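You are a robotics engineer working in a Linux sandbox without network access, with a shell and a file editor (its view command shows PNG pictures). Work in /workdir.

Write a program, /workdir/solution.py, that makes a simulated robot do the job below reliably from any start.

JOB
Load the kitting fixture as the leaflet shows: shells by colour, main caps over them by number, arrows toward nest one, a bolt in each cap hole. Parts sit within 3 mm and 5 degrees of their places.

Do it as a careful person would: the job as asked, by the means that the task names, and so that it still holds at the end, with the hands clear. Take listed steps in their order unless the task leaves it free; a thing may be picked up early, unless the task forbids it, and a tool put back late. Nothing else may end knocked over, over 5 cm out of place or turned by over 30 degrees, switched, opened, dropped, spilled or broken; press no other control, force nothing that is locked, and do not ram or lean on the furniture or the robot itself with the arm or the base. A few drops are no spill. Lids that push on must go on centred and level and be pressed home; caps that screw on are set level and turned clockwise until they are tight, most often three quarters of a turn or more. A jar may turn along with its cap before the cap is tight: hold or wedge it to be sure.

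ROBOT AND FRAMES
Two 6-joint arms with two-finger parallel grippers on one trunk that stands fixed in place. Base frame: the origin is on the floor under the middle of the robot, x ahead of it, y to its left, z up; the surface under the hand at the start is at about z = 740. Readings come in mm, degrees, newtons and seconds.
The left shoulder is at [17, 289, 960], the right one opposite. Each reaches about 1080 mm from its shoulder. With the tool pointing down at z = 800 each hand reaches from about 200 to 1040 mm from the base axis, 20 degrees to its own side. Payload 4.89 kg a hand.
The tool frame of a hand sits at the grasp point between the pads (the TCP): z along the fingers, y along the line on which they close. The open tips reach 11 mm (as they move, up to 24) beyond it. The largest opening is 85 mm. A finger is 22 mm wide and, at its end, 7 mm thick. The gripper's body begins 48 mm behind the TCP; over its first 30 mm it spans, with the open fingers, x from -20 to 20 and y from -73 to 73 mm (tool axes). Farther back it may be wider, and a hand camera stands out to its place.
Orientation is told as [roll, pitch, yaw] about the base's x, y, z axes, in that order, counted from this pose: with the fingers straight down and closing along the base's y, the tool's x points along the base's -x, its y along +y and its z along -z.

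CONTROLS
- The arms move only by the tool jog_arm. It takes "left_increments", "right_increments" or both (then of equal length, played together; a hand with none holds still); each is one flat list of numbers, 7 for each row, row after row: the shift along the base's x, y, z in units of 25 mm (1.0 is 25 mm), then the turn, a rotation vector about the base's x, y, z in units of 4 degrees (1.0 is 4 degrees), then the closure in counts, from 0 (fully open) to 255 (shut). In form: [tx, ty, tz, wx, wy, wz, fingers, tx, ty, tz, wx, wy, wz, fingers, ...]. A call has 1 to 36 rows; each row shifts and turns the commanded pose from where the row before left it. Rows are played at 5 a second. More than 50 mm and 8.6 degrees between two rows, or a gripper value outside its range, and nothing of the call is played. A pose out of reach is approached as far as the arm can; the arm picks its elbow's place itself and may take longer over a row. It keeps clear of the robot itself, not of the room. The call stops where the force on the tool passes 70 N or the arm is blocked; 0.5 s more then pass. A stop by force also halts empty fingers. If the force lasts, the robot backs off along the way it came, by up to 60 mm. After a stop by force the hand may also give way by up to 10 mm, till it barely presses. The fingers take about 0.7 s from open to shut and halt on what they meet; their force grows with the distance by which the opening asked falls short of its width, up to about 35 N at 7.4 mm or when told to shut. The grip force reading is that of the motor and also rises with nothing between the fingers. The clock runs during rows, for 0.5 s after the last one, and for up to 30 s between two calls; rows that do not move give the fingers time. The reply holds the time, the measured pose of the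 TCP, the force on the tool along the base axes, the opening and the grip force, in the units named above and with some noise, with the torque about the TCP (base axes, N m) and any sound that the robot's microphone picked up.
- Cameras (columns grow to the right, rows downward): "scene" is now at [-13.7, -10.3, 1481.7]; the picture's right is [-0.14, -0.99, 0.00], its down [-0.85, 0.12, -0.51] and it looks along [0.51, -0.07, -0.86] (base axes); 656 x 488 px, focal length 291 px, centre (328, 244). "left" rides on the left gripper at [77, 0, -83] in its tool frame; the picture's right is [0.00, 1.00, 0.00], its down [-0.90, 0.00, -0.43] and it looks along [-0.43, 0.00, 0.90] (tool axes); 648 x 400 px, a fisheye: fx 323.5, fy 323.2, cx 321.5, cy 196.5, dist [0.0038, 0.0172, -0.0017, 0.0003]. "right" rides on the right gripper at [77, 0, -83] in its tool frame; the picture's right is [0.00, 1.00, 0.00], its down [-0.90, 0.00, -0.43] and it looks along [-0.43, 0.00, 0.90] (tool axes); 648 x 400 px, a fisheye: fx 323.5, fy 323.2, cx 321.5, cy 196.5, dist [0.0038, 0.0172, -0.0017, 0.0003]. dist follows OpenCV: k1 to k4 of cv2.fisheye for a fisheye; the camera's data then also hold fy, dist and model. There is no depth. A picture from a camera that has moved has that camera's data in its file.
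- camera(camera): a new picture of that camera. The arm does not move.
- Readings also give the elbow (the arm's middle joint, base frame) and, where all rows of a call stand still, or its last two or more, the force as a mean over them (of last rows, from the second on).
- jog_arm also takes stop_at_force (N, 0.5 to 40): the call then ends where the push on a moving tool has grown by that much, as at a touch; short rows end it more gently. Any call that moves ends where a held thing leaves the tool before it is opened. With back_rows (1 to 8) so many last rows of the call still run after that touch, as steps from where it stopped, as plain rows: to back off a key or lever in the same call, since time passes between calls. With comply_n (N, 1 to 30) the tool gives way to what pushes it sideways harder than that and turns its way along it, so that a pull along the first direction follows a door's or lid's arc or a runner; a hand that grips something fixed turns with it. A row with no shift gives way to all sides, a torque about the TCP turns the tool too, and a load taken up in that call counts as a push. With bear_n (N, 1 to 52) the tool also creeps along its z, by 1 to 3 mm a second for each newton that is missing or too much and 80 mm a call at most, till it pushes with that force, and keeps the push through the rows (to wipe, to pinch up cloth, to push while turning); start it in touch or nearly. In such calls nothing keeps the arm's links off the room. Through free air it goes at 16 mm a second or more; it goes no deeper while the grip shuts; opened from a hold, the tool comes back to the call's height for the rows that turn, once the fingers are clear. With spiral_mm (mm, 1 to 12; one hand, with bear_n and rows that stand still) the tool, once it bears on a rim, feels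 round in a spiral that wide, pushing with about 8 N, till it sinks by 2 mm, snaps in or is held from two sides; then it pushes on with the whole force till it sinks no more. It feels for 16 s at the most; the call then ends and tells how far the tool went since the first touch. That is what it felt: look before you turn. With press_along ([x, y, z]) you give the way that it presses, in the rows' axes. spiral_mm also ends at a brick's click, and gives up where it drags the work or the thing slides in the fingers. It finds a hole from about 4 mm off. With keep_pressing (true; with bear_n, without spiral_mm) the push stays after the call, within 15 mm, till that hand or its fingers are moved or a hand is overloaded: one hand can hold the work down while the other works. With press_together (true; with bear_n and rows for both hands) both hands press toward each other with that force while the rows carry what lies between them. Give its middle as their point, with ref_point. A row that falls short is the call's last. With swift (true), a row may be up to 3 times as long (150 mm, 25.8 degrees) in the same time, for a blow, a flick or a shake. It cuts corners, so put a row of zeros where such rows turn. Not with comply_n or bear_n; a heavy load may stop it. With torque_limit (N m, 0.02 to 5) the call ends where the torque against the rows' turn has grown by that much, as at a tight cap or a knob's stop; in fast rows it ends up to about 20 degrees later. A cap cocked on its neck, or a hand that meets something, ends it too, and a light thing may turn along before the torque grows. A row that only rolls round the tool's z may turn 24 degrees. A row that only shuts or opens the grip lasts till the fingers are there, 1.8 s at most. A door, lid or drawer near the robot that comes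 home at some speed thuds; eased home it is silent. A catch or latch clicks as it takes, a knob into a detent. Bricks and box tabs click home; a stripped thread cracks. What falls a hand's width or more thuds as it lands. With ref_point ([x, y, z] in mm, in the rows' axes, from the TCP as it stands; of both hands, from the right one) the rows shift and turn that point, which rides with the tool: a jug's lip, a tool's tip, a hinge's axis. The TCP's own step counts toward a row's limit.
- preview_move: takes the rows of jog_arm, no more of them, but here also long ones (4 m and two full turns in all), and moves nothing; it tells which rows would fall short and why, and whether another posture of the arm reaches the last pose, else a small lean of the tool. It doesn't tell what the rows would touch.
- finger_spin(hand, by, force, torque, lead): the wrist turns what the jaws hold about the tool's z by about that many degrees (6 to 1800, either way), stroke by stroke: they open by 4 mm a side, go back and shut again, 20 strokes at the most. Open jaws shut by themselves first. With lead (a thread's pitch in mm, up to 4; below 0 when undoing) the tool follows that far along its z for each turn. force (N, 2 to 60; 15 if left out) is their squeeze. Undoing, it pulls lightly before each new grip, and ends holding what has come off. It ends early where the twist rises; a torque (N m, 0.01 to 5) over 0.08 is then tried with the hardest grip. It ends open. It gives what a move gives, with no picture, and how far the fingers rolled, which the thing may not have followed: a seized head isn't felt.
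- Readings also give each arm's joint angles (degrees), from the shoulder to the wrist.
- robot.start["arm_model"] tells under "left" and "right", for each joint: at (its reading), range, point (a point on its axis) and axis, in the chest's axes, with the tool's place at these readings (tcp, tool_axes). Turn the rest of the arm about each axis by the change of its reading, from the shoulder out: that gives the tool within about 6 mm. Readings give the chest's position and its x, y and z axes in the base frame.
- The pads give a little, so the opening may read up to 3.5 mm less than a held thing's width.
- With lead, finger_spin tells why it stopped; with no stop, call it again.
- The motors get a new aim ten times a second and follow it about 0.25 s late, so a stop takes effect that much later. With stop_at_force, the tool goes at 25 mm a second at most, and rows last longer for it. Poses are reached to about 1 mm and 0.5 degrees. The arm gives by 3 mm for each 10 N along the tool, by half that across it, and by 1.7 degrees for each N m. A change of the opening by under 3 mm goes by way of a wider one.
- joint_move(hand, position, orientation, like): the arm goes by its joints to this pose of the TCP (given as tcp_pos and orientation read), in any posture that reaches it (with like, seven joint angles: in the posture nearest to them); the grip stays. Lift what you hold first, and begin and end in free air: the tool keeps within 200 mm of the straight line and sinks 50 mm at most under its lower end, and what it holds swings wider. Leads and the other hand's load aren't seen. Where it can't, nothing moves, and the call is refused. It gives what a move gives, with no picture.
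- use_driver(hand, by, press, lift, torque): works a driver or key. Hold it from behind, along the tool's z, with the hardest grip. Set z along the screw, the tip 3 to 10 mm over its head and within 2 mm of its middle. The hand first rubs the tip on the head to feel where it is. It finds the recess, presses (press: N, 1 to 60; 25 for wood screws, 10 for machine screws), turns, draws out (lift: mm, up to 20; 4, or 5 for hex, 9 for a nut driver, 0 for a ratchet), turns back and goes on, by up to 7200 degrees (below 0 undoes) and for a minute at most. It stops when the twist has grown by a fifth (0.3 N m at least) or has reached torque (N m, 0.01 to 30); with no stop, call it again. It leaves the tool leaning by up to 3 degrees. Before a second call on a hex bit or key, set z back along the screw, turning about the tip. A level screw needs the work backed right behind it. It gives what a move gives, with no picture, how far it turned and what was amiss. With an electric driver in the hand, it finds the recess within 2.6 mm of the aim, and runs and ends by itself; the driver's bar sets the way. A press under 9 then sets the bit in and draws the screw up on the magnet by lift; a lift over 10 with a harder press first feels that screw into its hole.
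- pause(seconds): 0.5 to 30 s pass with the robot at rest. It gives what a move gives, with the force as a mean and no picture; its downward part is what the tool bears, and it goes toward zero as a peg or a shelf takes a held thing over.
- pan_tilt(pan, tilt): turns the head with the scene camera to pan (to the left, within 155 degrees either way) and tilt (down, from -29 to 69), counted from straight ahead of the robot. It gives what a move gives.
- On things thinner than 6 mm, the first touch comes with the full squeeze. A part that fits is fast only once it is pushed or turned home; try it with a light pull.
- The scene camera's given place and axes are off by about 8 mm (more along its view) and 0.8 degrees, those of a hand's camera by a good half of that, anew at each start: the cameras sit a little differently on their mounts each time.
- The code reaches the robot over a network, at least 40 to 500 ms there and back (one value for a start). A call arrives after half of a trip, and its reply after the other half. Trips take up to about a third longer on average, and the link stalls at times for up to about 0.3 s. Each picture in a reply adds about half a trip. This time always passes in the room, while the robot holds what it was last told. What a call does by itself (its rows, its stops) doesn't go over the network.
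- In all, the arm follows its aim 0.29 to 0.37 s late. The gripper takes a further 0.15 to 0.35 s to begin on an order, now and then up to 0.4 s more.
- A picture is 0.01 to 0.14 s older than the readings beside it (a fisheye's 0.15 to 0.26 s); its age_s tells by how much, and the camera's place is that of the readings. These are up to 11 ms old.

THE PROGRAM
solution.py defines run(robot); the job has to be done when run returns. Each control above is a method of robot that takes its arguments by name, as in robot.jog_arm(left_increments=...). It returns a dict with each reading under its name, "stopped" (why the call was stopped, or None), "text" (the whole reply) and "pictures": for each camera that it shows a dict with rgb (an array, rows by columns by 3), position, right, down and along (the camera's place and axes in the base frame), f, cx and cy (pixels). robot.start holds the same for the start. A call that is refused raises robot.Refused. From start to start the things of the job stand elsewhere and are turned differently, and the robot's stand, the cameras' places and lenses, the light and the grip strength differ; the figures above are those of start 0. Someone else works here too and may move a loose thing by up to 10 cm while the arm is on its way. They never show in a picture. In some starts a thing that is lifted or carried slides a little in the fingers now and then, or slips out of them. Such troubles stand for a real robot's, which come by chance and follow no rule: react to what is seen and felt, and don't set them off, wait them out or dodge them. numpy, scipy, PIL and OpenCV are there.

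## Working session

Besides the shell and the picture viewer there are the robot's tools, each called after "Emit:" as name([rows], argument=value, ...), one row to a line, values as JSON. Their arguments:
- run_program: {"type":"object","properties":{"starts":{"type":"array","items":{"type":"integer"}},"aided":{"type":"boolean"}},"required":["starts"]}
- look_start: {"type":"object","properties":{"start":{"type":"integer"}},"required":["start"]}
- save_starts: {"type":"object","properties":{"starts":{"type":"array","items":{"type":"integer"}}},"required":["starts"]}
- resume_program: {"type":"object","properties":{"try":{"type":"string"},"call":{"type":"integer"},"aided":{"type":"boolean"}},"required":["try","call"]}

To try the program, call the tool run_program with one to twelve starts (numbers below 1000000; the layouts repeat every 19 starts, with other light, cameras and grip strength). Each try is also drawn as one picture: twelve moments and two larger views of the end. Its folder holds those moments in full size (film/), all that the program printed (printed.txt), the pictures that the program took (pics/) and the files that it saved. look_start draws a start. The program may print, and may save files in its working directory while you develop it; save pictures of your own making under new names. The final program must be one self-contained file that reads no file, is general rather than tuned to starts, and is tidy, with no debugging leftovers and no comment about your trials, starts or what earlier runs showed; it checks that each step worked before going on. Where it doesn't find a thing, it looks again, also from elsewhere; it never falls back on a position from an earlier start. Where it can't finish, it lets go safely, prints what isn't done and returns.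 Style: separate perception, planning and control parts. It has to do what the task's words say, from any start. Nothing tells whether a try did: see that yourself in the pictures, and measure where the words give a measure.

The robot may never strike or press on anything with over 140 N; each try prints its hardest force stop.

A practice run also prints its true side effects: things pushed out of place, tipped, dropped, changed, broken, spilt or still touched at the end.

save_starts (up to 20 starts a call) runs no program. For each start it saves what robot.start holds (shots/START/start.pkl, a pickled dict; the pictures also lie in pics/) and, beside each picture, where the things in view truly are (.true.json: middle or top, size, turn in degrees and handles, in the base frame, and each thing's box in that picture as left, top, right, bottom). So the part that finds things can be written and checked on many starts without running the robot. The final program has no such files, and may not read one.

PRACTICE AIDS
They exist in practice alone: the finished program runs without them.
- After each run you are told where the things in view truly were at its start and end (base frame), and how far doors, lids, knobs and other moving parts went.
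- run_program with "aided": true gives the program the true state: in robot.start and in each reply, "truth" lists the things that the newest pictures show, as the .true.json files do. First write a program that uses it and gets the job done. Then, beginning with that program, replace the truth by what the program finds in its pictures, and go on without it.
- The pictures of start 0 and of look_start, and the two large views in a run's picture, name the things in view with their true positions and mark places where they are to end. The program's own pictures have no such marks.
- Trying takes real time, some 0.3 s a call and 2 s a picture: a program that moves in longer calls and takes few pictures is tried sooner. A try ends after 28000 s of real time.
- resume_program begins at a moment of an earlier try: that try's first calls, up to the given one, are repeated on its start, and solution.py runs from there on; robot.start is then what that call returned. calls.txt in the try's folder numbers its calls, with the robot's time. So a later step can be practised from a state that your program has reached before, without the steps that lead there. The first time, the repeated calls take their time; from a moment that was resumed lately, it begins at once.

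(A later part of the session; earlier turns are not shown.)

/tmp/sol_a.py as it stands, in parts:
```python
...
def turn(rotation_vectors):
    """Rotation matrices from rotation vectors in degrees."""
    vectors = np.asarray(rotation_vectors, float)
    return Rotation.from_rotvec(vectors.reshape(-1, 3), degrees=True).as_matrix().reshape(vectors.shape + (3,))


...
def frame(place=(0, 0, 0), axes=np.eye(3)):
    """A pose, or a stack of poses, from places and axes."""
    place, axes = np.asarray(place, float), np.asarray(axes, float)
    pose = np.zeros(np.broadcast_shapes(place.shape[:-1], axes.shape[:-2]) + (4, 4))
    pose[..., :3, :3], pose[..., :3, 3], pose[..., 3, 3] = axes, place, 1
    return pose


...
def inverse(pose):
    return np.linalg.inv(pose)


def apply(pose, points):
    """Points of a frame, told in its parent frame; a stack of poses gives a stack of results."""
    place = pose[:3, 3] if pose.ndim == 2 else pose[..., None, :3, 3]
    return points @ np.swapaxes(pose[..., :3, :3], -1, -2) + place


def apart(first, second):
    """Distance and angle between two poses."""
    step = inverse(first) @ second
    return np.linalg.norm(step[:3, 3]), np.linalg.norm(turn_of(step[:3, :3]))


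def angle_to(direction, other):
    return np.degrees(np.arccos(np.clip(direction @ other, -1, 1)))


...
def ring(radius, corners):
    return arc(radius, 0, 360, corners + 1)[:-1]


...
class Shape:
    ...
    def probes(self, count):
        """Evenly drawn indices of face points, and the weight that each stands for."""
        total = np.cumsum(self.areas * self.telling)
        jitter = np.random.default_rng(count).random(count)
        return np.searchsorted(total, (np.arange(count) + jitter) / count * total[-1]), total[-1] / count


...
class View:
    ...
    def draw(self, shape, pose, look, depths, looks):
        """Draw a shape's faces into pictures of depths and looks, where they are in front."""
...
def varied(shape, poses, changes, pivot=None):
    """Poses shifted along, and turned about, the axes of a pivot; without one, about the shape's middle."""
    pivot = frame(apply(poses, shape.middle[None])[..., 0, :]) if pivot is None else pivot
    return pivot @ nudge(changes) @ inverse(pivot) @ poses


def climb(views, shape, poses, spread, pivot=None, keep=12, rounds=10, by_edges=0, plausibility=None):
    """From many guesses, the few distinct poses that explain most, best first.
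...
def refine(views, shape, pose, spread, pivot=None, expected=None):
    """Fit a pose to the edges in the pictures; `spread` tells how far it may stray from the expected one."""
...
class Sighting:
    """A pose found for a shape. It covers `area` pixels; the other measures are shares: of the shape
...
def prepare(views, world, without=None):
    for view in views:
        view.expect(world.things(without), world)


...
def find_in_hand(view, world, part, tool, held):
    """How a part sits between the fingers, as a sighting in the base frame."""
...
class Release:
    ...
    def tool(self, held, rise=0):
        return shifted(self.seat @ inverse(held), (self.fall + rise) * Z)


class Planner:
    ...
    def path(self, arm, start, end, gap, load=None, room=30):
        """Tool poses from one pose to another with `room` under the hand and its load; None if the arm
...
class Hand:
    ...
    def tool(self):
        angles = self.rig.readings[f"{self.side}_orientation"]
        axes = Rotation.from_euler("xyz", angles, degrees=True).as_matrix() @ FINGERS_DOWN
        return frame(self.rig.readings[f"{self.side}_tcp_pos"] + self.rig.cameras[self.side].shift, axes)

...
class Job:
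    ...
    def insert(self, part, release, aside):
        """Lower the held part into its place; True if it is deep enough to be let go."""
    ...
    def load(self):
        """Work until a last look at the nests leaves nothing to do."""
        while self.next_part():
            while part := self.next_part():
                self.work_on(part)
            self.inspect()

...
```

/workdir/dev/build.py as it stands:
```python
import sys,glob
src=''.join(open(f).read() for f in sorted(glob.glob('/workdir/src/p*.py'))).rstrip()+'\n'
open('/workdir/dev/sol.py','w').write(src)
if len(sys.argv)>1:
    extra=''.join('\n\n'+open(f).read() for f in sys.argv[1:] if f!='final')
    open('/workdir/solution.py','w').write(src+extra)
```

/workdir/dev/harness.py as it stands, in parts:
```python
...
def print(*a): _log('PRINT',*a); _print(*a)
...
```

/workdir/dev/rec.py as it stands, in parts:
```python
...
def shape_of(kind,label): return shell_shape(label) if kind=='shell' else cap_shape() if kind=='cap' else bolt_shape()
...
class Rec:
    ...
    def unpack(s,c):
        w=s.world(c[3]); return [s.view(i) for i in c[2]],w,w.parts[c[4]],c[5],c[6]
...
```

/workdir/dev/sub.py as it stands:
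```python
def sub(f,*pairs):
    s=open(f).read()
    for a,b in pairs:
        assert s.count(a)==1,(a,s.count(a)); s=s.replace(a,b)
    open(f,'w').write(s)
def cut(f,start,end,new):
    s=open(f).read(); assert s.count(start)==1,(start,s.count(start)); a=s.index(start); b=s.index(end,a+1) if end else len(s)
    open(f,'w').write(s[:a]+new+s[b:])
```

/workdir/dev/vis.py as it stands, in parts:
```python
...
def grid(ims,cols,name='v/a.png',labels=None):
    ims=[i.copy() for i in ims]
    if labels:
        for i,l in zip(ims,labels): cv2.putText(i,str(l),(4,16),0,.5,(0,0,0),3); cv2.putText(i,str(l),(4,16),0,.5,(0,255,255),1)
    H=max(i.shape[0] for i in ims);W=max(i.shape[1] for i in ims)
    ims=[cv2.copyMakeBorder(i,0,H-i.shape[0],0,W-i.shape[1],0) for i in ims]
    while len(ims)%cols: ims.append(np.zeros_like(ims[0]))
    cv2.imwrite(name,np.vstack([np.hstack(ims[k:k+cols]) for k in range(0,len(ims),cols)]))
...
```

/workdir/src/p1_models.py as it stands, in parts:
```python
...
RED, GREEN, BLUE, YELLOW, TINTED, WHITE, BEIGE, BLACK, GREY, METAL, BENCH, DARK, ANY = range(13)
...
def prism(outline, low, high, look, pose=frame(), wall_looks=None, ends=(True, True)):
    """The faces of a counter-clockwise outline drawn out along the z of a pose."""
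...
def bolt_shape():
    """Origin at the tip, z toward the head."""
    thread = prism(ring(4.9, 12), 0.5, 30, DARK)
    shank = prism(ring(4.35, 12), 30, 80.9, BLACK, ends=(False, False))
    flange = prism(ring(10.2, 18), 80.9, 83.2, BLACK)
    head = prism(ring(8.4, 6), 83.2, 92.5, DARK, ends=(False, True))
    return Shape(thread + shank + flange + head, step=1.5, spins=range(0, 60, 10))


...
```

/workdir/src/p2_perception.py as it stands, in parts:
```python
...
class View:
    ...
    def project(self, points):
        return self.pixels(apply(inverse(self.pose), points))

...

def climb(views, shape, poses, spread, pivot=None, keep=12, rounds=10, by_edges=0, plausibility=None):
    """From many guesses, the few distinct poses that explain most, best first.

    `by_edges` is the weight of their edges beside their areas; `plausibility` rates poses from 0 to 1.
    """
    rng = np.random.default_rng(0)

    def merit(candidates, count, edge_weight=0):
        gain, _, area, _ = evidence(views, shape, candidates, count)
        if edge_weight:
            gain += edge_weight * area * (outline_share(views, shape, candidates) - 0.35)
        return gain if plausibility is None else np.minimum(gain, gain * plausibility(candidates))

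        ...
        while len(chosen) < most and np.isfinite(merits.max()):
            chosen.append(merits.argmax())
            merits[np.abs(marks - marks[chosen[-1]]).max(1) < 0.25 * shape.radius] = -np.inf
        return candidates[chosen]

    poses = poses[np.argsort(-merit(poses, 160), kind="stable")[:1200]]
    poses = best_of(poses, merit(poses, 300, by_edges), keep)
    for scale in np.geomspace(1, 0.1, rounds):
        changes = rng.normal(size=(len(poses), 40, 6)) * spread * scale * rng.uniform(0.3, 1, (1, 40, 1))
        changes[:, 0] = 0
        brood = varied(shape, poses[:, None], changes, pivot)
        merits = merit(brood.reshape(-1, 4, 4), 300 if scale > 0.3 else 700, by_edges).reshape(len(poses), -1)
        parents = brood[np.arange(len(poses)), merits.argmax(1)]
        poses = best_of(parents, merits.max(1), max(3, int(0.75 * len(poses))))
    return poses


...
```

```bash
cd /workdir; export OMP_NUM_THREADS=1; python - <<'EOF'
import sys; sys.path.insert(0,'dev')
from sub import *
sub('src/p1_models.py',('thread = prism(ring(4.9, 12), 0.5, 30, DARK)','thread = prism(ring(4.65, 12), 1, 30, DARK)'))
EOF
python dev/build.py; cat > dev/h8.py <<'EOF'
# benchmark of find_in_hand against truth: h8.py part/of kind step [v]
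from rec import *
import time
a,b=map(int,sys.argv[1].split('/')); kind=sys.argv[2]; step=int(sys.argv[3])
cases=[c for c in pickle.load(open('dev/inhand.pkl','rb')) if c['kind']==kind]
from collections import defaultdict
G=defaultdict(list); r=None; runs=sorted({c['run'] for c in cases})[a::b]; cnt=defaultdict(int); t0=time.process_time(); N=0
for n,c in enumerate(cases):
    if c['run'] not in runs: continue
    sh=shape_of(kind,0 if kind=='shell' else None); t=c['truth']
    def err(T): return np.r_[apply(T,sh.middle)-t['centre'],angle_to(T[:3,2],Z)-t['tilt']]
    ax=(inverse(c['tool'])@c['est'])[:3,2]; typ='std' if ax[2]<-.95 else 'side' if ax[0]<-.4 and ax[2]<-.55 else 'end' if ax[0]>.4 else 'cross' if abs(ax[1])>.7 else 'flat'
    e0=err(c['est']); bad=np.linalg.norm(e0[:3])>2.2 or abs(e0[3])>3
    cnt[c['run'],c['part'],bad]+=1
    if cnt[c['run'],c['part'],bad]>(5 if bad else 99) or (not bad and n%step): continue
    if r is None or r.name!=c['run']: r=Rec(c['run'])
    vs,w,p,args,T=r.unpack(r.calls[c['i']]); s=find_in_hand(vs[0],w,p,*args); e1=err(s.pose); N+=1
    G[typ].append(np.r_[e0,e1,s.traced])
    if len(sys.argv)>4 and (np.linalg.norm(e1[:3])>2.5 or abs(e1[3])>4) and typ in sys.argv[4]:
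        print(c['run'],c['view'],typ,'old',e0.round(1),'new',e1.round(1),'s%.2f a%.2f e%.2f n%d sh%.2f'%(s.suits,s.adds,s.traced,s.area,s.shown),flush=True)
for typ,E in G.items():
    E=np.array(E); print(typ,len(E),'median old',np.median(E[:,:4],0).round(1),np.median(abs(E[:,:4]),0).round(1),'new',np.median(E[:,4:8],0).round(1),np.median(abs(E[:,4:8]),0).round(1),'bad',(np.linalg.norm(E[:,:3],axis=1)>2.2).sum(),'->',(np.linalg.norm(E[:,4:7],axis=1)>2.2).sum(),'traced',np.percentile(E[:,8],(0,10,50)))
print('cpu per case',(time.process_time()-t0)/N)
EOF
python dev/h8.py 0/1 bolt 4 std,side,end,cross; cat /tmp/kfull.txt
```

```text
014_start8 98 side old [ 2.1 -0.3 -0.2 -3.6] new [ 0.5 -0.8 -0.3 -4.3] s0.93 a-0.07 e0.90 n3980 sh0.82
014_start8 101 side old [ 8.2  1.5  0.4 -6.1] new [ -0.7  -0.5  -1.6 -11.5] s0.94 a-0.06 e0.79 n3916 sh0.82
015_start10 344 side old [ 6.3 -0.1 -2.2 -0.2] new [ 3.8 -0.2 -1.2 -0.4] s0.97 a0.41 e0.85 n4435 sh1.00
015_start10 345 side old [ 8.1 -0.  -1.9  0.7] new [ 6.6 -0.  -1.6  0.8] s0.98 a0.24 e0.89 n4276 sh1.00
015_start10 346 side old [ 8.3 -0.4 -2.   0.2] new [ 6.9 -0.4 -1.8  0.3] s0.98 a0.22 e0.89 n4267 sh1.00
015_start10 347 side old [ 8.1  0.4 -1.5  0.2] new [ 6.9  0.4 -1.3  0.3] s0.98 a0.23 e0.89 n4258 sh1.00
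015_start10 348 side old [ 6.8  0.3 -1.4  0.4] new [ 5.3  0.2 -1.1  0.5] s0.98 a0.23 e0.87 n4325 sh1.00
015_start10 389 std old [ 0.3 -0.  -2.2 -0.7] new [ 0.3 -0.  -2.5 -0.5] s0.98 a0.43 e0.70 n4631 sh1.00
015_start11 190 end old [ 23.7  -8.3  -6.9 -30.5] new [ 20.3 -10.4   4.6 -25.5] s0.98 a0.46 e0.57 n3901 sh1.00
015_start11 245 side old [ 4.1 -0.8 -2.9  3.3] new [ 3.2 -0.5 -1.8  3.1] s0.84 a0.20 e0.86 n4226 sh0.99
015_start11 246 side old [1.5 0.8 0.6 2.1] new [ 3.5  0.8  0.9 -3.7] s0.95 a-0.05 e0.77 n4223 sh0.99
015_start13 237 end old [ 28.1   9.7   5.3 -29.7] new [ 20.    3.2  -7.4 -32.8] s0.84 a0.27 e0.42 n5017 sh0.99
015_start13 298 side old [-0.2 -1.5  3.3 -5.8] new [-0.3 -1.6  3.4 -4.7] s0.97 a0.43 e0.78 n5416 sh0.93
015_start13 299 side old [9.6 2.3 2.1 0.3] new [-3.5 -1.9  0.6 -5.5] s0.96 a-0.04 e0.77 n5412 sh0.93
015_start13 300 side old [  9.8   2.5   1.2 -11.9] new [ 0.4 -0.5  1.2 -6.9] s0.97 a-0.03 e0.76 n5046 sh0.92
015_start13 301 side old [  7.    1.9   1.9 -11.2] new [-3.7 -1.7  1.8 -4.8] s0.96 a-0.04 e0.79 n5342 sh0.92
015_start13 302 side old [  5.6   1.8   1.9 -10.8] new [  5.3   1.8   1.9 -10.4] s0.99 a-0.01 e0.76 n4729 sh0.91
015_start9 295 end old [-2.8  2.7  4.8  1.7] new [ 2.5  5.8  7.2 10.9] s0.95 a0.13 e0.59 n4278 sh0.97
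015_start9 296 end old [ 3.7 -0.2  3.5  1.5] new [ 2.6  0.7  3.3 -0.7] s0.99 a0.17 e0.66 n4304 sh0.98
015_start9 297 end old [ 4.8 -1.7  3.3 -5.5] new [ 4.9 -1.8  3.3 -5.4] s0.99 a0.28 e0.61 n4507 sh0.99
015_start9 298 end old [ 5.6 -1.9  2.4 -7.6] new [ 5.7 -2.1  2.1 -7.3] s0.99 a0.29 e0.66 n4462 sh0.99
std 48 median old [ 0.3 -0.   0.7  0. ] [0.6 0.4 0.8 0.6] new [ 0.4 -0.1  0.3 -0.1] [0.6 0.4 0.4 0.3] bad 7 -> 4 traced [0.51 0.64 0.7 ]
flat 11 median old [ -1.    0.2  -4.2 -10.2] [ 1.   0.6  4.2 10.2] new [-1.1  0.1 -2.4 -7.8] [1.1 0.5 2.4 7.8] bad 9 -> 7 traced [0.72 0.74 0.78]
side 19 median old [ 5.6  0.1  0.4 -1.1] [5.6 0.7 1.5 2.1] new [ 0.5 -0.4  0.3 -2. ] [3.2 0.5 1.2 2.4] bad 13 -> 12 traced [0.76 0.77 0.84]
end 7 median old [ 5.6 -0.2  3.5 -5.5] [5.6 2.7 4.8 7.6] new [ 4.9  0.1  3.3 -5.4] [4.9 2.1 3.3 7.3] bad 7 -> 6 traced [0.42 0.51 0.61]
cross 1 median old [ 1.7  0.5 -2.1  0.6] [1.7 0.5 2.1 0.6] new [-0.3 -0.1  0.9 -1. ] [0.3 0.1 0.9 1. ] bad 1 -> 0 traced [0.82 0.82 0.82]
cpu per case 0.5972852698255814
0 012_start0 shell 260 63 [448.5 -73.6 782.9] tilt 131 s0.99 a0.02 e0.59 n1094 []
1 012_start0 shell 60 66 [ 428.  -299.9  760.3] tilt 134 s0.99 a0.22 e0.52 n1578 []
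2 012_start0 shell 260 69 [396.8 -71.7 762.1] tilt 166 s0.96 a0.00 e0.50 n2747 [([485.0, -193.0, 787.0], 90.0, 0)]
3 012_start0 shell 60 72 [ 548.  -285.4  757.9] tilt 80 s1.00 a0.03 e0.46 n349 []
4 012_start0 shell 60 82 [ 426.6 -207.9  764.4] tilt 105 s0.93 a0.04 e0.44 n1458 [([485.0, -193.0, 787.0], 90.0, 0)]
7 012_start3 shell 260 70 [546.9 118.  803.5] tilt 144 s0.90 a-0.06 e0.60 n1385 [([585.0, 7.0, 787.0], 90.0, 0)]
8 012_start3 shell 60 73 [520.2   6.4 765.5] tilt 171 s0.93 a0.06 e0.56 n3381 []
12 012_start5 shell 260 71 [496.5 -21.4 763.7] tilt 164 s0.96 a-0.01 e0.47 n2908 [([585.0, -143.0, 787.0], 90.0, 0)]
13 012_start5 shell 60 74 [ 546.7 -248.4  757.5] tilt 136 s1.00 a0.25 e0.39 n854 []
14 012_start5 shell 60 80 [ 586.1 -126.1  784. ] tilt 161 s0.94 a0.15 e0.53 n1409 [([585.0, -143.0, 787.0], 90.0, 0)]
17 013_start0 bolt 260 119 None [([478.0, 88.0, 844.0], 75.0, 61)]
18 013_start0 bolt 60 122 [446.1  93.  801.9] tilt 144 s0.79 a0.12 e0.43 n2862 [([478.0, 88.0, 844.0], 75.0, 61)]
27 014_start4 bolt 260 127 [ 541.2 -143.6  820.5] tilt 0 s0.94 a-0.03 e0.59 n3333 []
33 014_start6 bolt 260 132 [ 491.3 -191.8  820.7] tilt 1 s0.97 a-0.00 e0.52 n3252 []
39 014_start7 bolt 260 150 [520.8 124.9 801.7] tilt 98 s0.94 a0.10 e0.42 n2446 [([492.0, 143.0, 820.0], 55.0, 0)]
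41 014_start7 bolt 260 161 [531.2 259.2 764.3] tilt 107 s0.99 a0.32 e0.46 n100 [([492.0, 49.0, 820.0], 41.0, 0)]
47 014_start7 bolt 260 196 [498.2 -37.2 770.2] tilt 81 s0.99 a0.10 e0.58 n254 []
48 014_start7 bolt 150 199 None []
49 014_start7 bolt 60 203 None []
51 014_start7 bolt 260 257 [529.1 192.8 765.2] tilt 89 s0.87 a-0.03 e0.57 n113 []
59 014_start8 bolt 260 141 [524.3 204.8 785.4] tilt 136 s0.82 a0.09 e0.85 n140 [([492.0, -1.0, 820.0], 59.0, 0)]
60 014_start8 bolt 60 144 [536.  117.1 761. ] tilt 94 s0.81 a0.04 e0.54 n1333 []
62 014_start8 bolt 260 166 [573.8 175.1 821.8] tilt 16 s0.87 a0.17 e0.57 n4463 [([577.0, 185.0, 820.0], -21.0, 0)]
63 014_start8 bolt 60 169 [557.5 184.  787. ] tilt 98 s0.86 a-0.13 e0.73 n943 [([577.0, 185.0, 820.0], -21.0, 0)]
64 015_start10 shell 260 49 [ 557.3 -179.4  750.9] tilt 157 s0.87 a0.29 e0.46 n2523 []
```

```bash
cd /workdir; export OMP_NUM_THREADS=1; cat > dev/h10.py <<'EOF'
# chained in-hand benchmark: episodes start from the recorded hold at the pick. h10.py part/of kind which
from rec import *
import time
a,b=map(int,sys.argv[1].split('/')); kind=sys.argv[2]; which=sys.argv[3]
cases=[c for c in pickle.load(open('dev/inhand.pkl','rb')) if c['kind']==kind]
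from collections import defaultdict
eps=[]
for c in cases:
    p=eps[-1][-1] if eps else None
    if p and p['run']==c['run'] and p['part']==c['part'] and c['view']-p['view']<=1: eps[-1].append(c)
    else: eps.append([c])
runs=sorted({c['run'] for c in cases})[a::b]; r=None; G=defaultdict(list); n=0
if len(sys.argv)>5: exec(open(sys.argv[5]).read())
for ep in eps:
    c=ep[0]; ax=c['held'][:3,2]; typ='std' if ax[2]<-.95 else 'side' if ax[0]<-.4 and ax[2]<-.55 else 'end' if ax[0]>.4 else 'cross' if abs(ax[1])>.7 else 'flat'
    if c['run'] not in runs or typ not in which: continue
    moved=max(apart(c['held'],inverse(e['tool'])@e['est'])[0] for e in ep)
    n+=1
    if typ=='std' and moved<4 and n%int(sys.argv[4]): continue
    if r is None or r.name!=c['run']: r=Rec(c['run'])
    held=c['held']; out=[]
    for e in ep[:4]:
        vs,w,p,args,T=r.unpack(r.calls[e['i']]); s=find_in_hand(vs[0],w,p,args[0],held); held=inverse(args[0])@s.pose; t=e['truth']
        err=lambda T:np.r_[apply(T,p.shape.middle)-t['centre'],angle_to(T[:3,2],Z)-t['tilt']]
        out.append((err(s.pose),err(T),s.traced)); G[typ].append(np.r_[err(T),err(s.pose)])
    if typ!='std' or max(np.linalg.norm(o[0][:3]) for o in out)>2:
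        print(c['run'],c['view'],typ,'w%.0f'%vs[0].gap,'grip',apply(c['held'],82*Z).round(0),'->',apply(held,82*Z).round(0),' | '.join('%s e%.2f'%(o[0].round(1).tolist(),o[2]) for o in out),flush=True)
for typ,E in G.items():
    E=np.array(E); print(typ,len(E),'mean abs old',np.mean(abs(E[:,:4]),0).round(1),'new',np.mean(abs(E[:,4:8]),0).round(1),'bad',(np.linalg.norm(E[:,:3],axis=1)>2.2).sum(),'->',(np.linalg.norm(E[:,4:7],axis=1)>2.2).sum())
EOF
cat > /tmp/v1.py <<'EOF'
def find_in_hand(view, world, part, tool, held):
    prepare([view], world, part)
    pads=tool@frame(16*Z,turn(-38*Y))
    return Sighting([view], part.shape, refine([view],part.shape,tool@held,np.array([3,.4,.05,5,12,5]),pads))
EOF
python dev/h10.py 0/1 bolt side 1; echo; python dev/h10.py 0/1 bolt side 1 /tmp/v1.py; tail -n 1 /tmp/kfull.txt
```

```text
014_start8 98 side w9 grip [-36.   0.  -8.] -> [-39.  -1.  -8.] [0.5, -0.8, -0.3, -4.3] e0.90 | [0.4, -0.4, -0.9, -3.1] e0.86 | [-0.5, -1.0, -2.4, 1.6] e0.80 | [5.1, 0.8, 0.9, -11.7] e0.83
015_start10 344 side w20 grip [-2.  0. 24.] -> [-5.  1. 27.] [3.8, -0.2, -1.2, -0.4] e0.85 | [6.1, -0.0, -1.5, 0.5] e0.89 | [6.6, -0.4, -1.7, 0.1] e0.89 | [6.5, 0.4, -1.2, 0.1] e0.89
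015_start10 369 side w21 grip [-2.  0. 24.] -> [-4.  1. 26.] [2.2, -0.1, -1.0, -1.3] e0.87 | [4.8, 0.2, -0.6, -1.1] e0.88 | [4.7, 0.5, -0.4, -1.1] e0.88 | [5.1, 0.1, -0.6, -1.1] e0.87
015_start11 179 side w15 grip [ 4.  0. 25.] -> [ 3.  0. 29.] [-0.9, -0.3, 1.4, -1.5] e0.80 | [0.3, 0.2, 0.6, -0.7] e0.83
015_start11 245 side w15 grip [ 4.  0. 24.] -> [ 3.  0. 29.] [3.2, -0.5, -1.8, 3.1] e0.86 | [2.5, 0.8, 0.5, 1.1] e0.79 | [1.1, 0.6, 0.2, -0.2] e0.84 | [0.4, 0.3, 0.8, -1.5] e0.83
015_start13 254 side w10 grip [-26.  -0.   1.] -> [-26.  -0.  -0.] [-1.0, -0.7, 1.7, 0.1] e0.77
015_start13 272 side w15 grip [ 2.  0. 23.] -> [-3. -1. 34.] [1.1, -0.4, -1.2, -0.1] e0.82 | [3.9, -0.3, -0.8, -0.9] e0.81 | [3.7, -0.4, -0.7, 1.0] e0.78 | [3.7, -0.8, -1.3, 1.2] e0.84
015_start13 298 side w10 grip [-20.  -0.   0.] -> [-16.  -0.  -4.] [-0.3, -1.6, 3.4, -4.7] e0.78 | [-3.9, -1.9, 0.6, -5.4] e0.77 | [-5.5, -2.3, 1.3, -4.2] e0.74 | [-4.5, -1.6, 2.0, -5.6] e0.76
015_start13 326 side w15 grip [ 3.  0. 25.] -> [ 0. -1. 32.] [2.1, -0.7, -0.9, 0.4] e0.82 | [2.1, -1.0, 0.2, -0.7] e0.81 | [2.4, -0.9, 0.0, 0.5] e0.83 | [2.8, -0.7, -0.3, 0.7] e0.84
015_start13 351 side w17 grip [ 3.  0. 24.] -> [-3. -0. 34.] [-5.7, -0.6, 3.4, 0.4] e0.74 | [4.7, -0.7, -0.7, -0.3] e0.85 | [5.8, 0.1, -1.0, 0.1] e0.84 | [6.0, -0.6, -1.5, 0.2] e0.85
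015_start13 376 side w15 grip [ 4. -0. 23.] -> [-3. -1. 35.] [-2.9, 0.8, 4.7, -3.7] e0.72 | [2.3, -0.7, -0.4, 0.3] e0.83 | [3.2, -0.8, -0.3, -0.6] e0.86 | [3.7, -0.4, -0.5, -0.4] e0.85
015_start22 313 side w15 grip [-4.  0. 26.] -> [-2.  0. 27.] [-0.1, 0.7, 1.7, -2.7] e0.86 | [-1.9, 0.1, 1.2, -1.3] e0.86
side 41 mean abs old [3.8 0.6 1.4 2.2] new [3.1 0.6 1.2 1.7] bad 29 -> 32

014_start8 98 side w9 grip [-36.   0.  -8.] -> [-29.  -1. -12.] [-2.6, -1.8, 0.3, -7.6] e0.86 | [-3.0, -1.1, -0.9, 1.1] e0.83 | [-3.3, -1.6, -2.5, 4.5] e0.81 | [-3.8, -1.2, -1.2, -9.3] e0.82
015_start10 344 side w20 grip [-2.  0. 24.] -> [-2.  1. 23.] [0.2, -0.4, -1.0, 1.0] e0.82 | [1.6, -0.0, -0.8, 1.4] e0.85 | [1.9, -0.4, -1.1, 0.9] e0.87 | [1.4, 0.3, -0.6, 1.4] e0.85
015_start10 369 side w21 grip [-2.  0. 24.] -> [-3.  1. 24.] [1.7, -0.1, -0.7, -1.6] e0.87 | [3.0, 0.2, -0.2, -1.9] e0.87 | [3.0, 0.4, -0.1, -1.9] e0.87 | [3.5, 0.1, -0.3, -1.8] e0.86
015_start11 179 side w15 grip [ 4.  0. 25.] -> [ 5.  0. 26.] [-1.8, -0.4, 1.9, -1.8] e0.80 | [-2.2, 0.1, 1.3, -1.5] e0.78
015_start11 245 side w15 grip [ 4.  0. 24.] -> [ 5.  0. 25.] [-1.1, -0.9, 4.3, -1.3] e0.72 | [-2.8, 0.7, 0.8, 3.5] e0.77 | [-2.9, 0.5, 1.5, 1.0] e0.77 | [-2.5, 0.2, 1.8, -0.3] e0.79
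015_start13 254 side w10 grip [-26.  -0.   1.] -> [-29.  -0.   2.] [0.1, -0.8, 2.0, 3.7] e0.78
015_start13 272 side w15 grip [ 2.  0. 23.] -> [ 4. -0. 24.] [-5.7, 0.9, 10.5, 5.5] e0.64 | [-9.6, -0.3, 3.5, 0.2] e0.65 | [-6.3, -0.3, 2.5, -0.4] e0.76 | [-7.8, -0.8, 2.0, 1.2] e0.77
015_start13 298 side w10 grip [-20.  -0.   0.] -> [-20.  -1.  -0.] [0.0, -0.6, 0.9, -2.0] e0.77 | [-1.4, -1.3, -0.0, -3.9] e0.77 | [-1.4, -1.1, 0.3, -3.4] e0.73 | [-1.2, -0.9, 0.7, -2.6] e0.72
015_start13 326 side w15 grip [ 3.  0. 25.] -> [ 4. -1. 26.] [-1.5, -0.6, 1.4, -1.3] e0.75 | [-2.4, -1.1, 1.8, 2.1] e0.77 | [-2.0, -0.9, 1.7, 2.5] e0.77 | [-1.9, -0.6, 1.5, 2.5] e0.74
015_start13 351 side w17 grip [ 3.  0. 24.] -> [ 4. -0. 24.] [-3.6, -0.3, 2.4, 0.0] e0.75 | [-6.8, -0.6, 1.4, -0.0] e0.70 | [-6.3, 0.2, 1.4, 0.3] e0.71 | [-6.3, -0.5, 0.9, 0.4] e0.72
015_start13 376 side w15 grip [ 4. -0. 23.] -> [ 4. -1. 24.] [-3.4, 0.5, 2.8, -3.7] e0.40 | [-4.2, -0.7, 2.3, 4.1] e0.77 | [-4.7, -0.8, 2.8, 4.0] e0.77 | [-4.8, -0.4, 2.7, 4.0] e0.78
015_start22 313 side w15 grip [-4.  0. 26.] -> [-3.  0. 27.] [-0.1, 2.1, 1.6, 0.2] e0.76 | [-1.5, 0.1, 1.1, -0.9] e0.86
side 41 mean abs old [3.8 0.6 1.4 2.2] new [3.  0.7 1.7 2.3] bad 29 -> 29
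101 015_start11 bolt 60 211 [728.5 -17.4 759.4] tilt 84 s0.84 a0.45 e0.56 n8222 [([734.0, -20.0, 748.0], 175.0, 86)]
```

```bash
cd /workdir; export OMP_NUM_THREADS=1; cat > /tmp/v2.py <<'EOF'
LOG=[]
def find_in_hand(view, world, part, tool, held):
    prepare([view], world, part)
    pads=tool@frame(16*Z,turn(-38*Y)); shape=part.shape; play=part.kind.play
    steady=Sighting([view], shape, refine([view],shape,tool@held,play*(1,1,.01,1,1,1),pads))
    free=play*(play>1)
    guesses = varied(shape, steady.pose, np.random.default_rng(0).normal(size=(6000, 6)) * 1.6 * free, pads)
    starts = climb([view], shape, guesses, free / 2, pads, keep=8, rounds=8, by_edges=1.5)
    slid = max((Sighting([view], shape, refine([view],shape,start,play,pads)) for start in [steady.pose,*starts[:2]]), key=lambda s: s.merit)
    t=e['truth']; err=lambda T:np.r_[apply(T,p.shape.middle)-t['centre'],angle_to(T[:3,2],Z)-t['tilt']]
    d=slid.merit/slid.area-steady.merit/steady.area
    LOG.append((e['run'],e['view'],typ,(slid.merit-steady.merit)/steady.area,d,err(steady.pose),err(slid.pose),steady.traced,slid.traced,apart(steady.pose,slid.pose),apart(steady.pose,tool@held)))
    pickle.dump(LOG,open('/tmp/ih_%s%d.pkl'%(kind,a),'wb'))
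    return slid if slid.merit > steady.merit + 0.05 * steady.area else steady
EOF
cat /tmp/kfull.txt | tail -n 22; for i in 0 1; do python dev/h10.py $i/2 bolt side,std 2 /tmp/v2.py > /tmp/h$i.txt 2>&1 & done; wait; cat /tmp/h0.txt /tmp/h1.txt
```

```text
7 012_start3 shell 260 70 [546.9 118.  803.5] tilt 144 s0.90 a-0.06 e0.60 n1385 [([585.0, 7.0, 787.0], 90.0, 0)]
8 012_start3 shell 60 73 [520.2   6.4 765.5] tilt 171 s0.93 a0.06 e0.56 n3381 []
12 012_start5 shell 260 71 [496.5 -21.4 763.7] tilt 164 s0.96 a-0.01 e0.47 n2908 [([585.0, -143.0, 787.0], 90.0, 0)]
13 012_start5 shell 60 74 [ 546.7 -248.4  757.5] tilt 136 s1.00 a0.25 e0.39 n854 []
14 012_start5 shell 60 80 [ 586.1 -126.1  784. ] tilt 161 s0.94 a0.15 e0.53 n1409 [([585.0, -143.0, 787.0], 90.0, 0)]
17 013_start0 bolt 260 119 None [([478.0, 88.0, 844.0], 75.0, 61)]
18 013_start0 bolt 60 122 [446.1  93.  801.9] tilt 144 s0.79 a0.12 e0.43 n2862 [([478.0, 88.0, 844.0], 75.0, 61)]
27 014_start4 bolt 260 127 [ 541.2 -143.6  820.5] tilt 0 s0.94 a-0.03 e0.59 n3333 []
33 014_start6 bolt 260 132 [ 491.3 -191.8  820.7] tilt 1 s0.97 a-0.00 e0.52 n3252 []
39 014_start7 bolt 260 150 [520.8 124.9 801.7] tilt 98 s0.94 a0.10 e0.42 n2446 [([492.0, 143.0, 820.0], 55.0, 0)]
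41 014_start7 bolt 260 161 [531.2 259.2 764.3] tilt 107 s0.99 a0.32 e0.46 n100 [([492.0, 49.0, 820.0], 41.0, 0)]
47 014_start7 bolt 260 196 [498.2 -37.2 770.2] tilt 81 s0.99 a0.10 e0.58 n254 []
48 014_start7 bolt 150 199 None []
49 014_start7 bolt 60 203 None []
51 014_start7 bolt 260 257 [529.1 192.8 765.2] tilt 89 s0.87 a-0.03 e0.57 n113 []
59 014_start8 bolt 260 141 [524.3 204.8 785.4] tilt 136 s0.82 a0.09 e0.85 n140 [([492.0, -1.0, 820.0], 59.0, 0)]
60 014_start8 bolt 60 144 [536.  117.1 761. ] tilt 94 s0.81 a0.04 e0.54 n1333 []
62 014_start8 bolt 260 166 [573.8 175.1 821.8] tilt 16 s0.87 a0.17 e0.57 n4463 [([577.0, 185.0, 820.0], -21.0, 0)]
63 014_start8 bolt 60 169 [557.5 184.  787. ] tilt 98 s0.86 a-0.13 e0.73 n943 [([577.0, 185.0, 820.0], -21.0, 0)]
64 015_start10 shell 260 49 [ 557.3 -179.4  750.9] tilt 157 s0.87 a0.29 e0.46 n2523 []
101 015_start11 bolt 60 211 [728.5 -17.4 759.4] tilt 84 s0.84 a0.45 e0.56 n8222 [([734.0, -20.0, 748.0], 175.0, 86)]
152 015_start16 cap 260 151 [511.1   2.6 773.7] tilt 177 s0.94 a0.33 e0.42 n12630 [([510.0, 1.0, 783.0], -89.0, 0)]
014_start7 122 std w20 grip [-1.  0. 11.] -> [-4.  1. 20.] [2.2, 0.7, -1.4, -0.1] e0.76 | [1.4, 0.1, -0.7, 0.4] e0.75
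015_start10 344 side w20 grip [-2.  0. 24.] -> [-5.  1. 27.] [5.6, -0.1, -2.1, 0.1] e0.89 | [6.4, -0.0, -1.5, 0.7] e0.89 | [6.7, -0.4, -1.7, 0.2] e0.89 | [6.6, 0.4, -1.2, 0.2] e0.89
015_start10 369 side w21 grip [-2.  0. 24.] -> [-3.  1. 24.] [1.7, -0.1, -0.7, -1.6] e0.87 | [3.0, 0.2, -0.2, -1.9] e0.87 | [2.9, 0.4, -0.1, -1.9] e0.87 | [3.5, 0.1, -0.3, -1.8] e0.86
015_start13 236 std w21 grip [-0. -0. 12.] -> [ 6. -1.  7.] [-6.0, 0.3, 11.0, -4.6] e0.54 | [-2.1, -0.4, 5.2, -4.4] e0.61
015_start13 254 side w10 grip [-26.  -0.   1.] -> [-29.  -0.   2.] [0.1, -0.8, 2.0, 3.7] e0.78
015_start13 272 side w15 grip [ 2.  0. 23.] -> [ 2. -0. 27.] [-1.0, 0.0, 2.4, -2.1] e0.78 | [-2.0, -0.2, 1.3, 2.7] e0.78 | [-2.0, -0.3, 1.8, -2.3] e0.81 | [-2.2, -0.8, 1.3, -2.6] e0.84
015_start13 298 side w10 grip [-20.  -0.   0.] -> [-20.  -1.  -0.] [0.1, -0.6, 0.9, -2.1] e0.77 | [-1.4, -1.3, -0.0, -3.9] e0.77 | [-1.4, -1.1, 0.3, -3.4] e0.73 | [-1.2, -0.9, 0.7, -2.6] e0.72
015_start13 326 side w15 grip [ 3.  0. 25.] -> [ 0. -1. 32.] [-1.5, -0.6, 1.4, -1.3] e0.75 | [-2.4, -1.1, 1.8, 2.1] e0.77 | [2.7, -0.9, -0.0, 0.8] e0.82 | [2.8, -0.6, -0.2, 0.7] e0.83
015_start13 351 side w17 grip [ 3.  0. 24.] -> [-2. -0. 33.] [-3.6, -0.3, 2.4, 0.0] e0.75 | [3.9, -0.6, -0.4, -0.9] e0.84 | [4.5, 0.1, -0.6, -0.6] e0.85 | [4.6, -0.6, -1.1, -0.7] e0.85
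015_start13 376 side w15 grip [ 4. -0. 23.] -> [-2. -1. 34.] [2.7, -0.0, -1.4, 0.7] e0.84 | [3.4, -0.7, -0.7, -0.0] e0.83 | [2.9, -0.8, -0.2, -0.7] e0.85 | [2.8, -0.4, -0.3, -0.8] e0.84
015_start13 385 std w20 grip [-0. -0. 12.] -> [ 0. -0. 13.] [-0.2, -0.6, 0.3, -0.6] e0.71 | [2.4, -0.6, 0.4, -2.2] e0.61 | [1.8, -0.9, -0.1, -2.3] e0.61 | [-0.1, -0.4, -0.2, 0.3] e0.67
015_start22 313 side w15 grip [-4.  0. 26.] -> [-1.  0. 26.] [-0.1, 0.7, 1.5, -2.6] e0.86 | [-2.7, 0.2, 1.4, -1.8] e0.85
std 52 mean abs old [1.4 0.8 1.1 1.5] new [0.6 0.5 0.8 0.6] bad 6 -> 4
side 31 mean abs old [4.4 0.7 1.6 2.2] new [2.8 0.5 1.  1.5] bad 26 -> 23
014_start8 98 side w9 grip [-36.   0.  -8.] -> [-29.  -1. -12.] [-2.6, -1.8, 0.3, -7.6] e0.86 | [-3.0, -1.1, -0.9, 1.1] e0.83 | [-3.3, -1.6, -2.5, 4.5] e0.81 | [-3.8, -1.2, -1.2, -9.3] e0.82
015_start11 179 side w15 grip [ 4.  0. 25.] -> [ 5.  0. 26.] [-1.8, -0.4, 1.9, -1.8] e0.80 | [-2.2, 0.1, 1.3, -1.5] e0.78
015_start11 189 std w17 grip [ 0. -0. 13.] -> [ 5.  0. 21.] [6.3, 1.6, 4.2, 4.9] e0.64 | [20.1, -9.8, 5.0, -26.5] e0.58
015_start11 245 side w15 grip [ 4.  0. 24.] -> [ 4.  0. 28.] [0.6, 0.5, 0.6, -1.6] e0.86 | [-0.6, 0.8, 0.6, 2.0] e0.80 | [-0.8, 0.5, 0.6, -0.5] e0.83 | [-0.4, 0.3, 1.0, -1.7] e0.83
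std 47 mean abs old [1.2 0.7 1.1 1.5] new [1.1 0.6 0.6 1. ] bad 2 -> 2
side 10 mean abs old [2.2 0.5 0.9 2.5] new [1.9 0.8 1.1 3.2] bad 3 -> 6
```

```bash
cd /workdir; export OMP_NUM_THREADS=1; cat > /tmp/a.py <<'EOF'
import sys; sys.path.insert(0,'dev')
from rec import *
import time
cases=pickle.load(open('dev/inhand.pkl','rb')); ims=[];L=[]
for run,vid in (('015_start11',189),('015_start13',236),('014_start7',122),('015_start9',295),('015_start11',190),('015_start13',237)):
    c=next(c for c in cases if c['run']==run and c['view']==vid); r=Rec(run)
    vs,w,part,args,T=r.unpack(r.calls[c['i']]); view=vs[0]; tool,held=args; t=c['truth']; prepare(vs,w,part)
    err=lambda T:np.r_[apply(T,part.shape.middle)-t['centre'],angle_to(T[:3,2],Z)-t['tilt']].round(1)
    pads=tool@frame(16*Z,turn(-38*Y)); shape=part.shape; play=part.kind.play; free=play*(play>1)
    print(run,vid,t['tilt'])
    for seed in range(3):
        t0=time.process_time()
        guesses = varied(shape, tool@held, np.random.default_rng(seed).normal(size=(12000, 6)) * 1.6 * free, pads)
        starts = climb([view], shape, guesses, free / 2, pads, keep=20, rounds=12, by_edges=1.5)
        S=[Sighting([view], shape, refine([view],shape,start,play,pads)) for start in starts]
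        print('   ',' | '.join('%s m%.0f e%.2f'%(err(s.pose).tolist(),s.merit,s.traced) for s in S),'%.1fs'%(time.process_time()-t0))
    s=max(S,key=lambda s:s.merit)
    ims.append(vis.draw(view,[(shape,s.pose,(0,0,255))],None,2,gamma=.55)[130:730,500:780]); L.append(vid)
vis.grid(ims,6,labels=L)
EOF
python /tmp/a.py
```

```text
015_start11 189 8
    [-3.9, 1.2, 11.4, 0.4] m2964 e0.59 | [-0.0, 2.3, 12.7, 6.2] m2750 e0.54 | [-2.6, 2.4, 16.3, 5.9] m2648 e0.50 0.5s
    [-6.4, 1.6, 16.3, 0.5] m2829 e0.56 | [-5.0, 1.5, 13.4, 0.9] m2931 e0.58 | [0.5, 2.5, 13.9, 6.9] m2734 e0.52 0.4s
    [-1.9, 1.0, 7.7, 0.7] m3024 e0.61 | [-3.9, 1.8, 13.4, 3.0] m2798 e0.54 | [-5.8, 1.5, 14.3, 1.0] m2800 e0.54 0.4s
015_start13 236 28
    [4.4, 0.7, 4.9, -13.2] m3603 e0.56 | [-1.0, -0.6, 1.5, -1.1] m3933 e0.67 0.4s
    [-5.9, 0.8, 13.4, -3.7] m3583 e0.50 | [-2.3, 0.0, 6.8, -1.1] m3596 e0.57 | [1.0, -0.6, -0.2, -2.7] m3840 e0.65 0.5s
    [-1.6, -0.5, 2.3, -1.3] m3941 e0.66 | [5.2, -0.6, -3.3, -6.3] m3621 e0.62 0.4s
014_start7 122 1
    [2.1, 0.7, -1.3, -0.2] m3620 e0.77 | [-2.0, 1.1, 5.0, 0.2] m3449 e0.64 | [1.5, 0.8, -0.2, -0.4] m3640 e0.77 0.5s
    [0.6, 0.9, 1.1, -0.6] m3692 e0.76 | [1.2, 0.9, 0.2, -0.4] m3566 e0.75 | [-6.7, 1.9, 15.3, 0.8] m3042 e0.59 0.6s
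    [1.8, 0.8, -0.7, -0.3] m3665 e0.77 | [1.3, 0.8, 0.1, -0.4] m3632 e0.77 | [-1.5, 1.1, 5.4, -0.6] m3354 e0.62 0.6s
015_start9 295 36
    [4.9, 5.5, 11.9, 18.3] m878 e0.57 | [9.8, 1.6, 18.2, 29.4] m814 e0.57 0.5s
    [-6.3, 6.7, 18.7, 13.1] m950 e0.58 | [-6.4, -2.6, 15.3, 5.8] m627 e0.46 | [9.7, -1.5, 22.1, 32.1] m793 e0.57 0.4s
    [-6.1, 9.8, 16.5, 13.0] m575 e0.49 | [-5.5, -3.0, 13.3, 5.3] m656 e0.50 | [9.8, -0.4, 21.5, 31.9] m885 e0.62 0.5s
015_start11 190 33
    [21.5, -3.7, 7.9, -27.2] m2041 e0.56 | [24.8, -5.4, -7.0, -28.4] m2012 e0.57 | [11.8, -11.4, 9.4, -18.3] m1628 e0.49 0.5s
    [25.1, -1.7, 5.5, -20.9] m2164 e0.60 | [19.1, -12.0, 2.2, -23.5] m2053 e0.56 | [9.1, -2.3, 7.8, -18.2] m1908 e0.55 0.4s
    [22.9, -4.2, 4.3, -26.0] m2136 e0.57 | [19.2, -15.7, 4.2, -17.3] m1834 e0.54 | [9.0, -2.5, 4.1, -15.2] m1904 e0.50 0.5s
015_start13 237 47
    [16.5, 2.7, -1.8, -36.3] m1414 e0.38 | [26.9, 6.9, -0.4, -36.7] m1160 e0.32 | [32.5, 10.0, -5.3, -30.2] m1007 e0.33 0.4s
    [20.5, 4.6, 1.4, -37.7] m1502 e0.36 | [33.7, 8.0, -7.3, -33.0] m1450 e0.41 | [35.1, 12.3, 7.5, -13.3] m915 e0.33 0.5s
    [21.8, 4.8, 1.4, -37.1] m1490 e0.35 | [31.8, 7.6, -4.1, -33.7] m1457 e0.46 | [32.8, 12.1, 2.1, -25.4] m1142 e0.36 0.5s
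```

View /workdir/v/a.png

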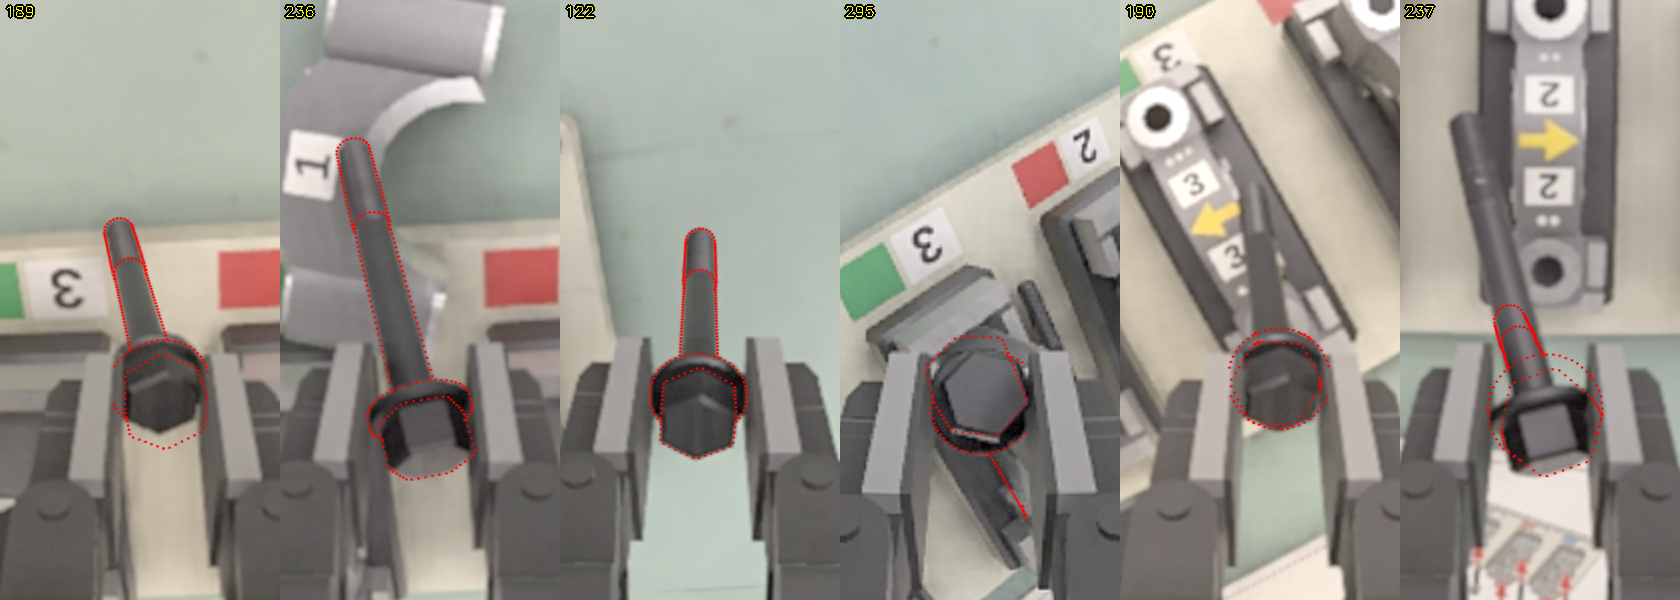

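```bash
cd /workdir; export OMP_NUM_THREADS=1; cat > /tmp/e3.py <<'EOF'
import sys; sys.path.insert(0,'dev')
from sub import *
sub('src/p2_perception.py',
('''def climb(views''','''def strides(views, shape, poses, spread, pivot, scale):
    """For each pose, six changes that span the `spread`; those that show much in the pictures are scaled down."""
    moved = varied(shape, poses[:, None], np.diag(spread) / 100, pivot)
    marks = shape.points[shape.probes(12)[0]]
    slopes = np.concatenate([view.project(apply(moved, marks)) - view.project(apply(poses[:, None], marks))
                             for view in views], 2).reshape(len(poses), 6, -1)
    ways, effects, _ = np.linalg.svd(slopes, full_matrices=False)
    sizes = np.minimum(scale * effects[:, :1] / (effects + 1e-9), np.sqrt(scale) * 1.5)
    return sizes[..., None] * ways.transpose(0, 2, 1) * spread


def climb(views'''),
('''        changes = rng.normal(size=(len(poses), 40, 6)) * spread * scale * rng.uniform(0.3, 1, (1, 40, 1))
''','''        changes = rng.normal(size=(len(poses), 40, 6)) * rng.uniform(0.3, 1, (1, 40, 1))
        changes = changes @ strides(views, shape, poses, spread, pivot, scale)
'''))
EOF
python /tmp/e3.py; python dev/build.py; sed -i "s/,('015_start9',295),('015_start11',190),('015_start13',237)//; s/starts = climb(\[view\], shape, guesses, free \/ 2/starts = climb([view], shape, guesses, free/" /tmp/a.py; python /tmp/a.py; tail -n 8 /tmp/kfull.txt
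```

```text
015_start11 189 8
    [-4.6, 1.3, 12.7, 0.4] m2921 e0.58 | [-4.5, 1.2, 12.5, 0.4] m2917 e0.58 | [-0.5, 2.2, 12.5, 5.6] m2777 e0.55 0.6s
    [-5.9, 1.5, 15.4, 0.4] m2859 e0.56 | [-4.6, 1.0, 11.4, 0.4] m2977 e0.56 | [6.9, 1.2, 1.0, 3.1] m3020 e0.65 0.6s
    [-3.2, 1.1, 10.0, 0.7] m2924 e0.58 | [6.3, 1.7, 4.6, 5.2] m2999 e0.64 | [3.9, 0.0, -4.5, 1.0] m3016 e0.67 0.4s
015_start13 236 28
    [-0.4, -0.7, 0.6, -0.7] m3866 e0.67 | [-3.2, 0.3, 8.4, -1.7] m3666 e0.55 0.4s
    [-4.9, 0.1, 8.7, -3.7] m3922 e0.59 | [-7.9, 0.0, 10.2, -7.5] m3703 e0.53 | [-0.3, -0.7, 0.3, -0.6] m3844 e0.66 0.5s
    [1.5, 1.6, 12.6, -16.1] m3685 e0.54 | [-0.6, -0.6, 0.8, -0.8] m3893 e0.67 | [4.8, -0.5, -2.7, -6.2] m3654 e0.61 0.4s
014_start7 122 1
    [2.2, 0.7, -1.3, -0.1] m3632 e0.77 | [-0.7, 1.0, 3.1, -0.6] m3585 e0.70 | [0.9, 0.9, 0.7, -0.5] m3600 e0.77 0.4s
    [1.5, 0.8, -0.3, -0.3] m3591 e0.76 | [-3.1, 1.2, 6.7, 0.6] m3297 e0.61 0.4s
    [-4.9, 1.6, 9.3, 1.5] m3299 e0.59 0.4s
64 015_start10 shell 260 49 [ 557.3 -179.4  750.9] tilt 157 s0.87 a0.29 e0.46 n2523 []
101 015_start11 bolt 60 211 [728.5 -17.4 759.4] tilt 84 s0.84 a0.45 e0.56 n8222 [([734.0, -20.0, 748.0], 175.0, 86)]
152 015_start16 cap 260 151 [511.1   2.6 773.7] tilt 177 s0.94 a0.33 e0.42 n12630 [([510.0, 1.0, 783.0], -89.0, 0)]
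164 015_start16 bolt 260 381 [461.5  36.1 780.8] tilt 133 s0.99 a0.28 e0.39 n416 [([534.0, -264.0, 797.0], 24.0, 25)]
166 015_start16 bolt 60 388 [ 540.4 -250.5  794.8] tilt 6 s0.86 a0.16 e0.45 n8548 [([534.0, -264.0, 797.0], 24.0, 25)]
201 015_start22 bolt 260 329 [555.  259.9 805.9] tilt 133 s0.92 a0.18 e0.40 n569 [([296.0, -103.0, 8.0], 48.0, 86)]
202 015_start22 bolt 150 332 [583.2 123.3 769.3] tilt 111 s0.88 a0.05 e0.48 n1291 []
204 015_start22 bolt 60 367 None []
```

```bash
cd /workdir; export OMP_NUM_THREADS=1; python - <<'EOF'
import sys; sys.path.insert(0,'dev')
from sub import *
sub('src/p2_perception.py',('gain += edge_weight * area * (outline_share','gain += edge_weight * np.minimum(area, np.quantile(area, 0.25)) * (outline_share'))
EOF
python dev/build.py; sed -i 's/s.merit,s.traced/s.area*s.adds+2000*s.traced,s.traced/' /tmp/a.py;  python /tmp/a.py; tail -n 3 /tmp/kfull.txt
```

```text
015_start11 189 8
    [-4.2, 1.3, 12.0, 0.4] m3649 e0.58 | [0.8, 2.0, 11.4, 5.1] m3619 e0.52 | [15.2, -7.8, 16.5, 32.1] m3178 e0.57 0.5s
    [1.0, 0.2, 0.1, 0.3] m4071 e0.75 | [-7.1, 1.7, 17.6, 0.5] m3515 e0.56 | [-0.0, 0.8, 5.2, 0.5] m3712 e0.59 0.4s
    [-2.9, 1.1, 9.5, 0.7] m3654 e0.59 | [6.3, 1.7, 4.6, 5.2] m3784 e0.64 | [3.9, 0.0, -4.5, 1.0] m3833 e0.67 0.4s
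015_start13 236 28
    [-0.6, -0.6, 0.9, -0.8] m4527 e0.67 | [-1.7, -0.1, 5.2, -4.7] m4453 e0.61 | [-3.0, 1.2, 13.7, -11.6] m4317 e0.51 0.6s
    [-1.6, -0.6, 2.2, -1.3] m4542 e0.66 | [-19.3, 6.7, 51.0, 85.6] m5298 e0.38 | [3.3, -1.0, -4.0, 3.8] m4145 e0.59 0.5s
    [-1.1, -0.6, 1.5, -1.1] m4547 e0.67 | [-0.7, -0.6, 1.0, -0.9] m4531 e0.66 0.4s
014_start7 122 1
    [1.7, 0.8, -0.5, -0.3] m4376 e0.77 | [1.0, 0.9, 0.6, -0.5] m4301 e0.76 0.4s
    [1.5, 0.8, -0.3, -0.3] m4309 e0.76 | [-3.1, 1.2, 6.7, 0.6] m3997 e0.61 0.3s
    [-4.9, 1.6, 9.3, 1.5] m3986 e0.59 0.3s
201 015_start22 bolt 260 329 [555.  259.9 805.9] tilt 133 s0.92 a0.18 e0.40 n569 [([296.0, -103.0, 8.0], 48.0, 86)]
202 015_start22 bolt 150 332 [583.2 123.3 769.3] tilt 111 s0.88 a0.05 e0.48 n1291 []
204 015_start22 bolt 60 367 None []
```

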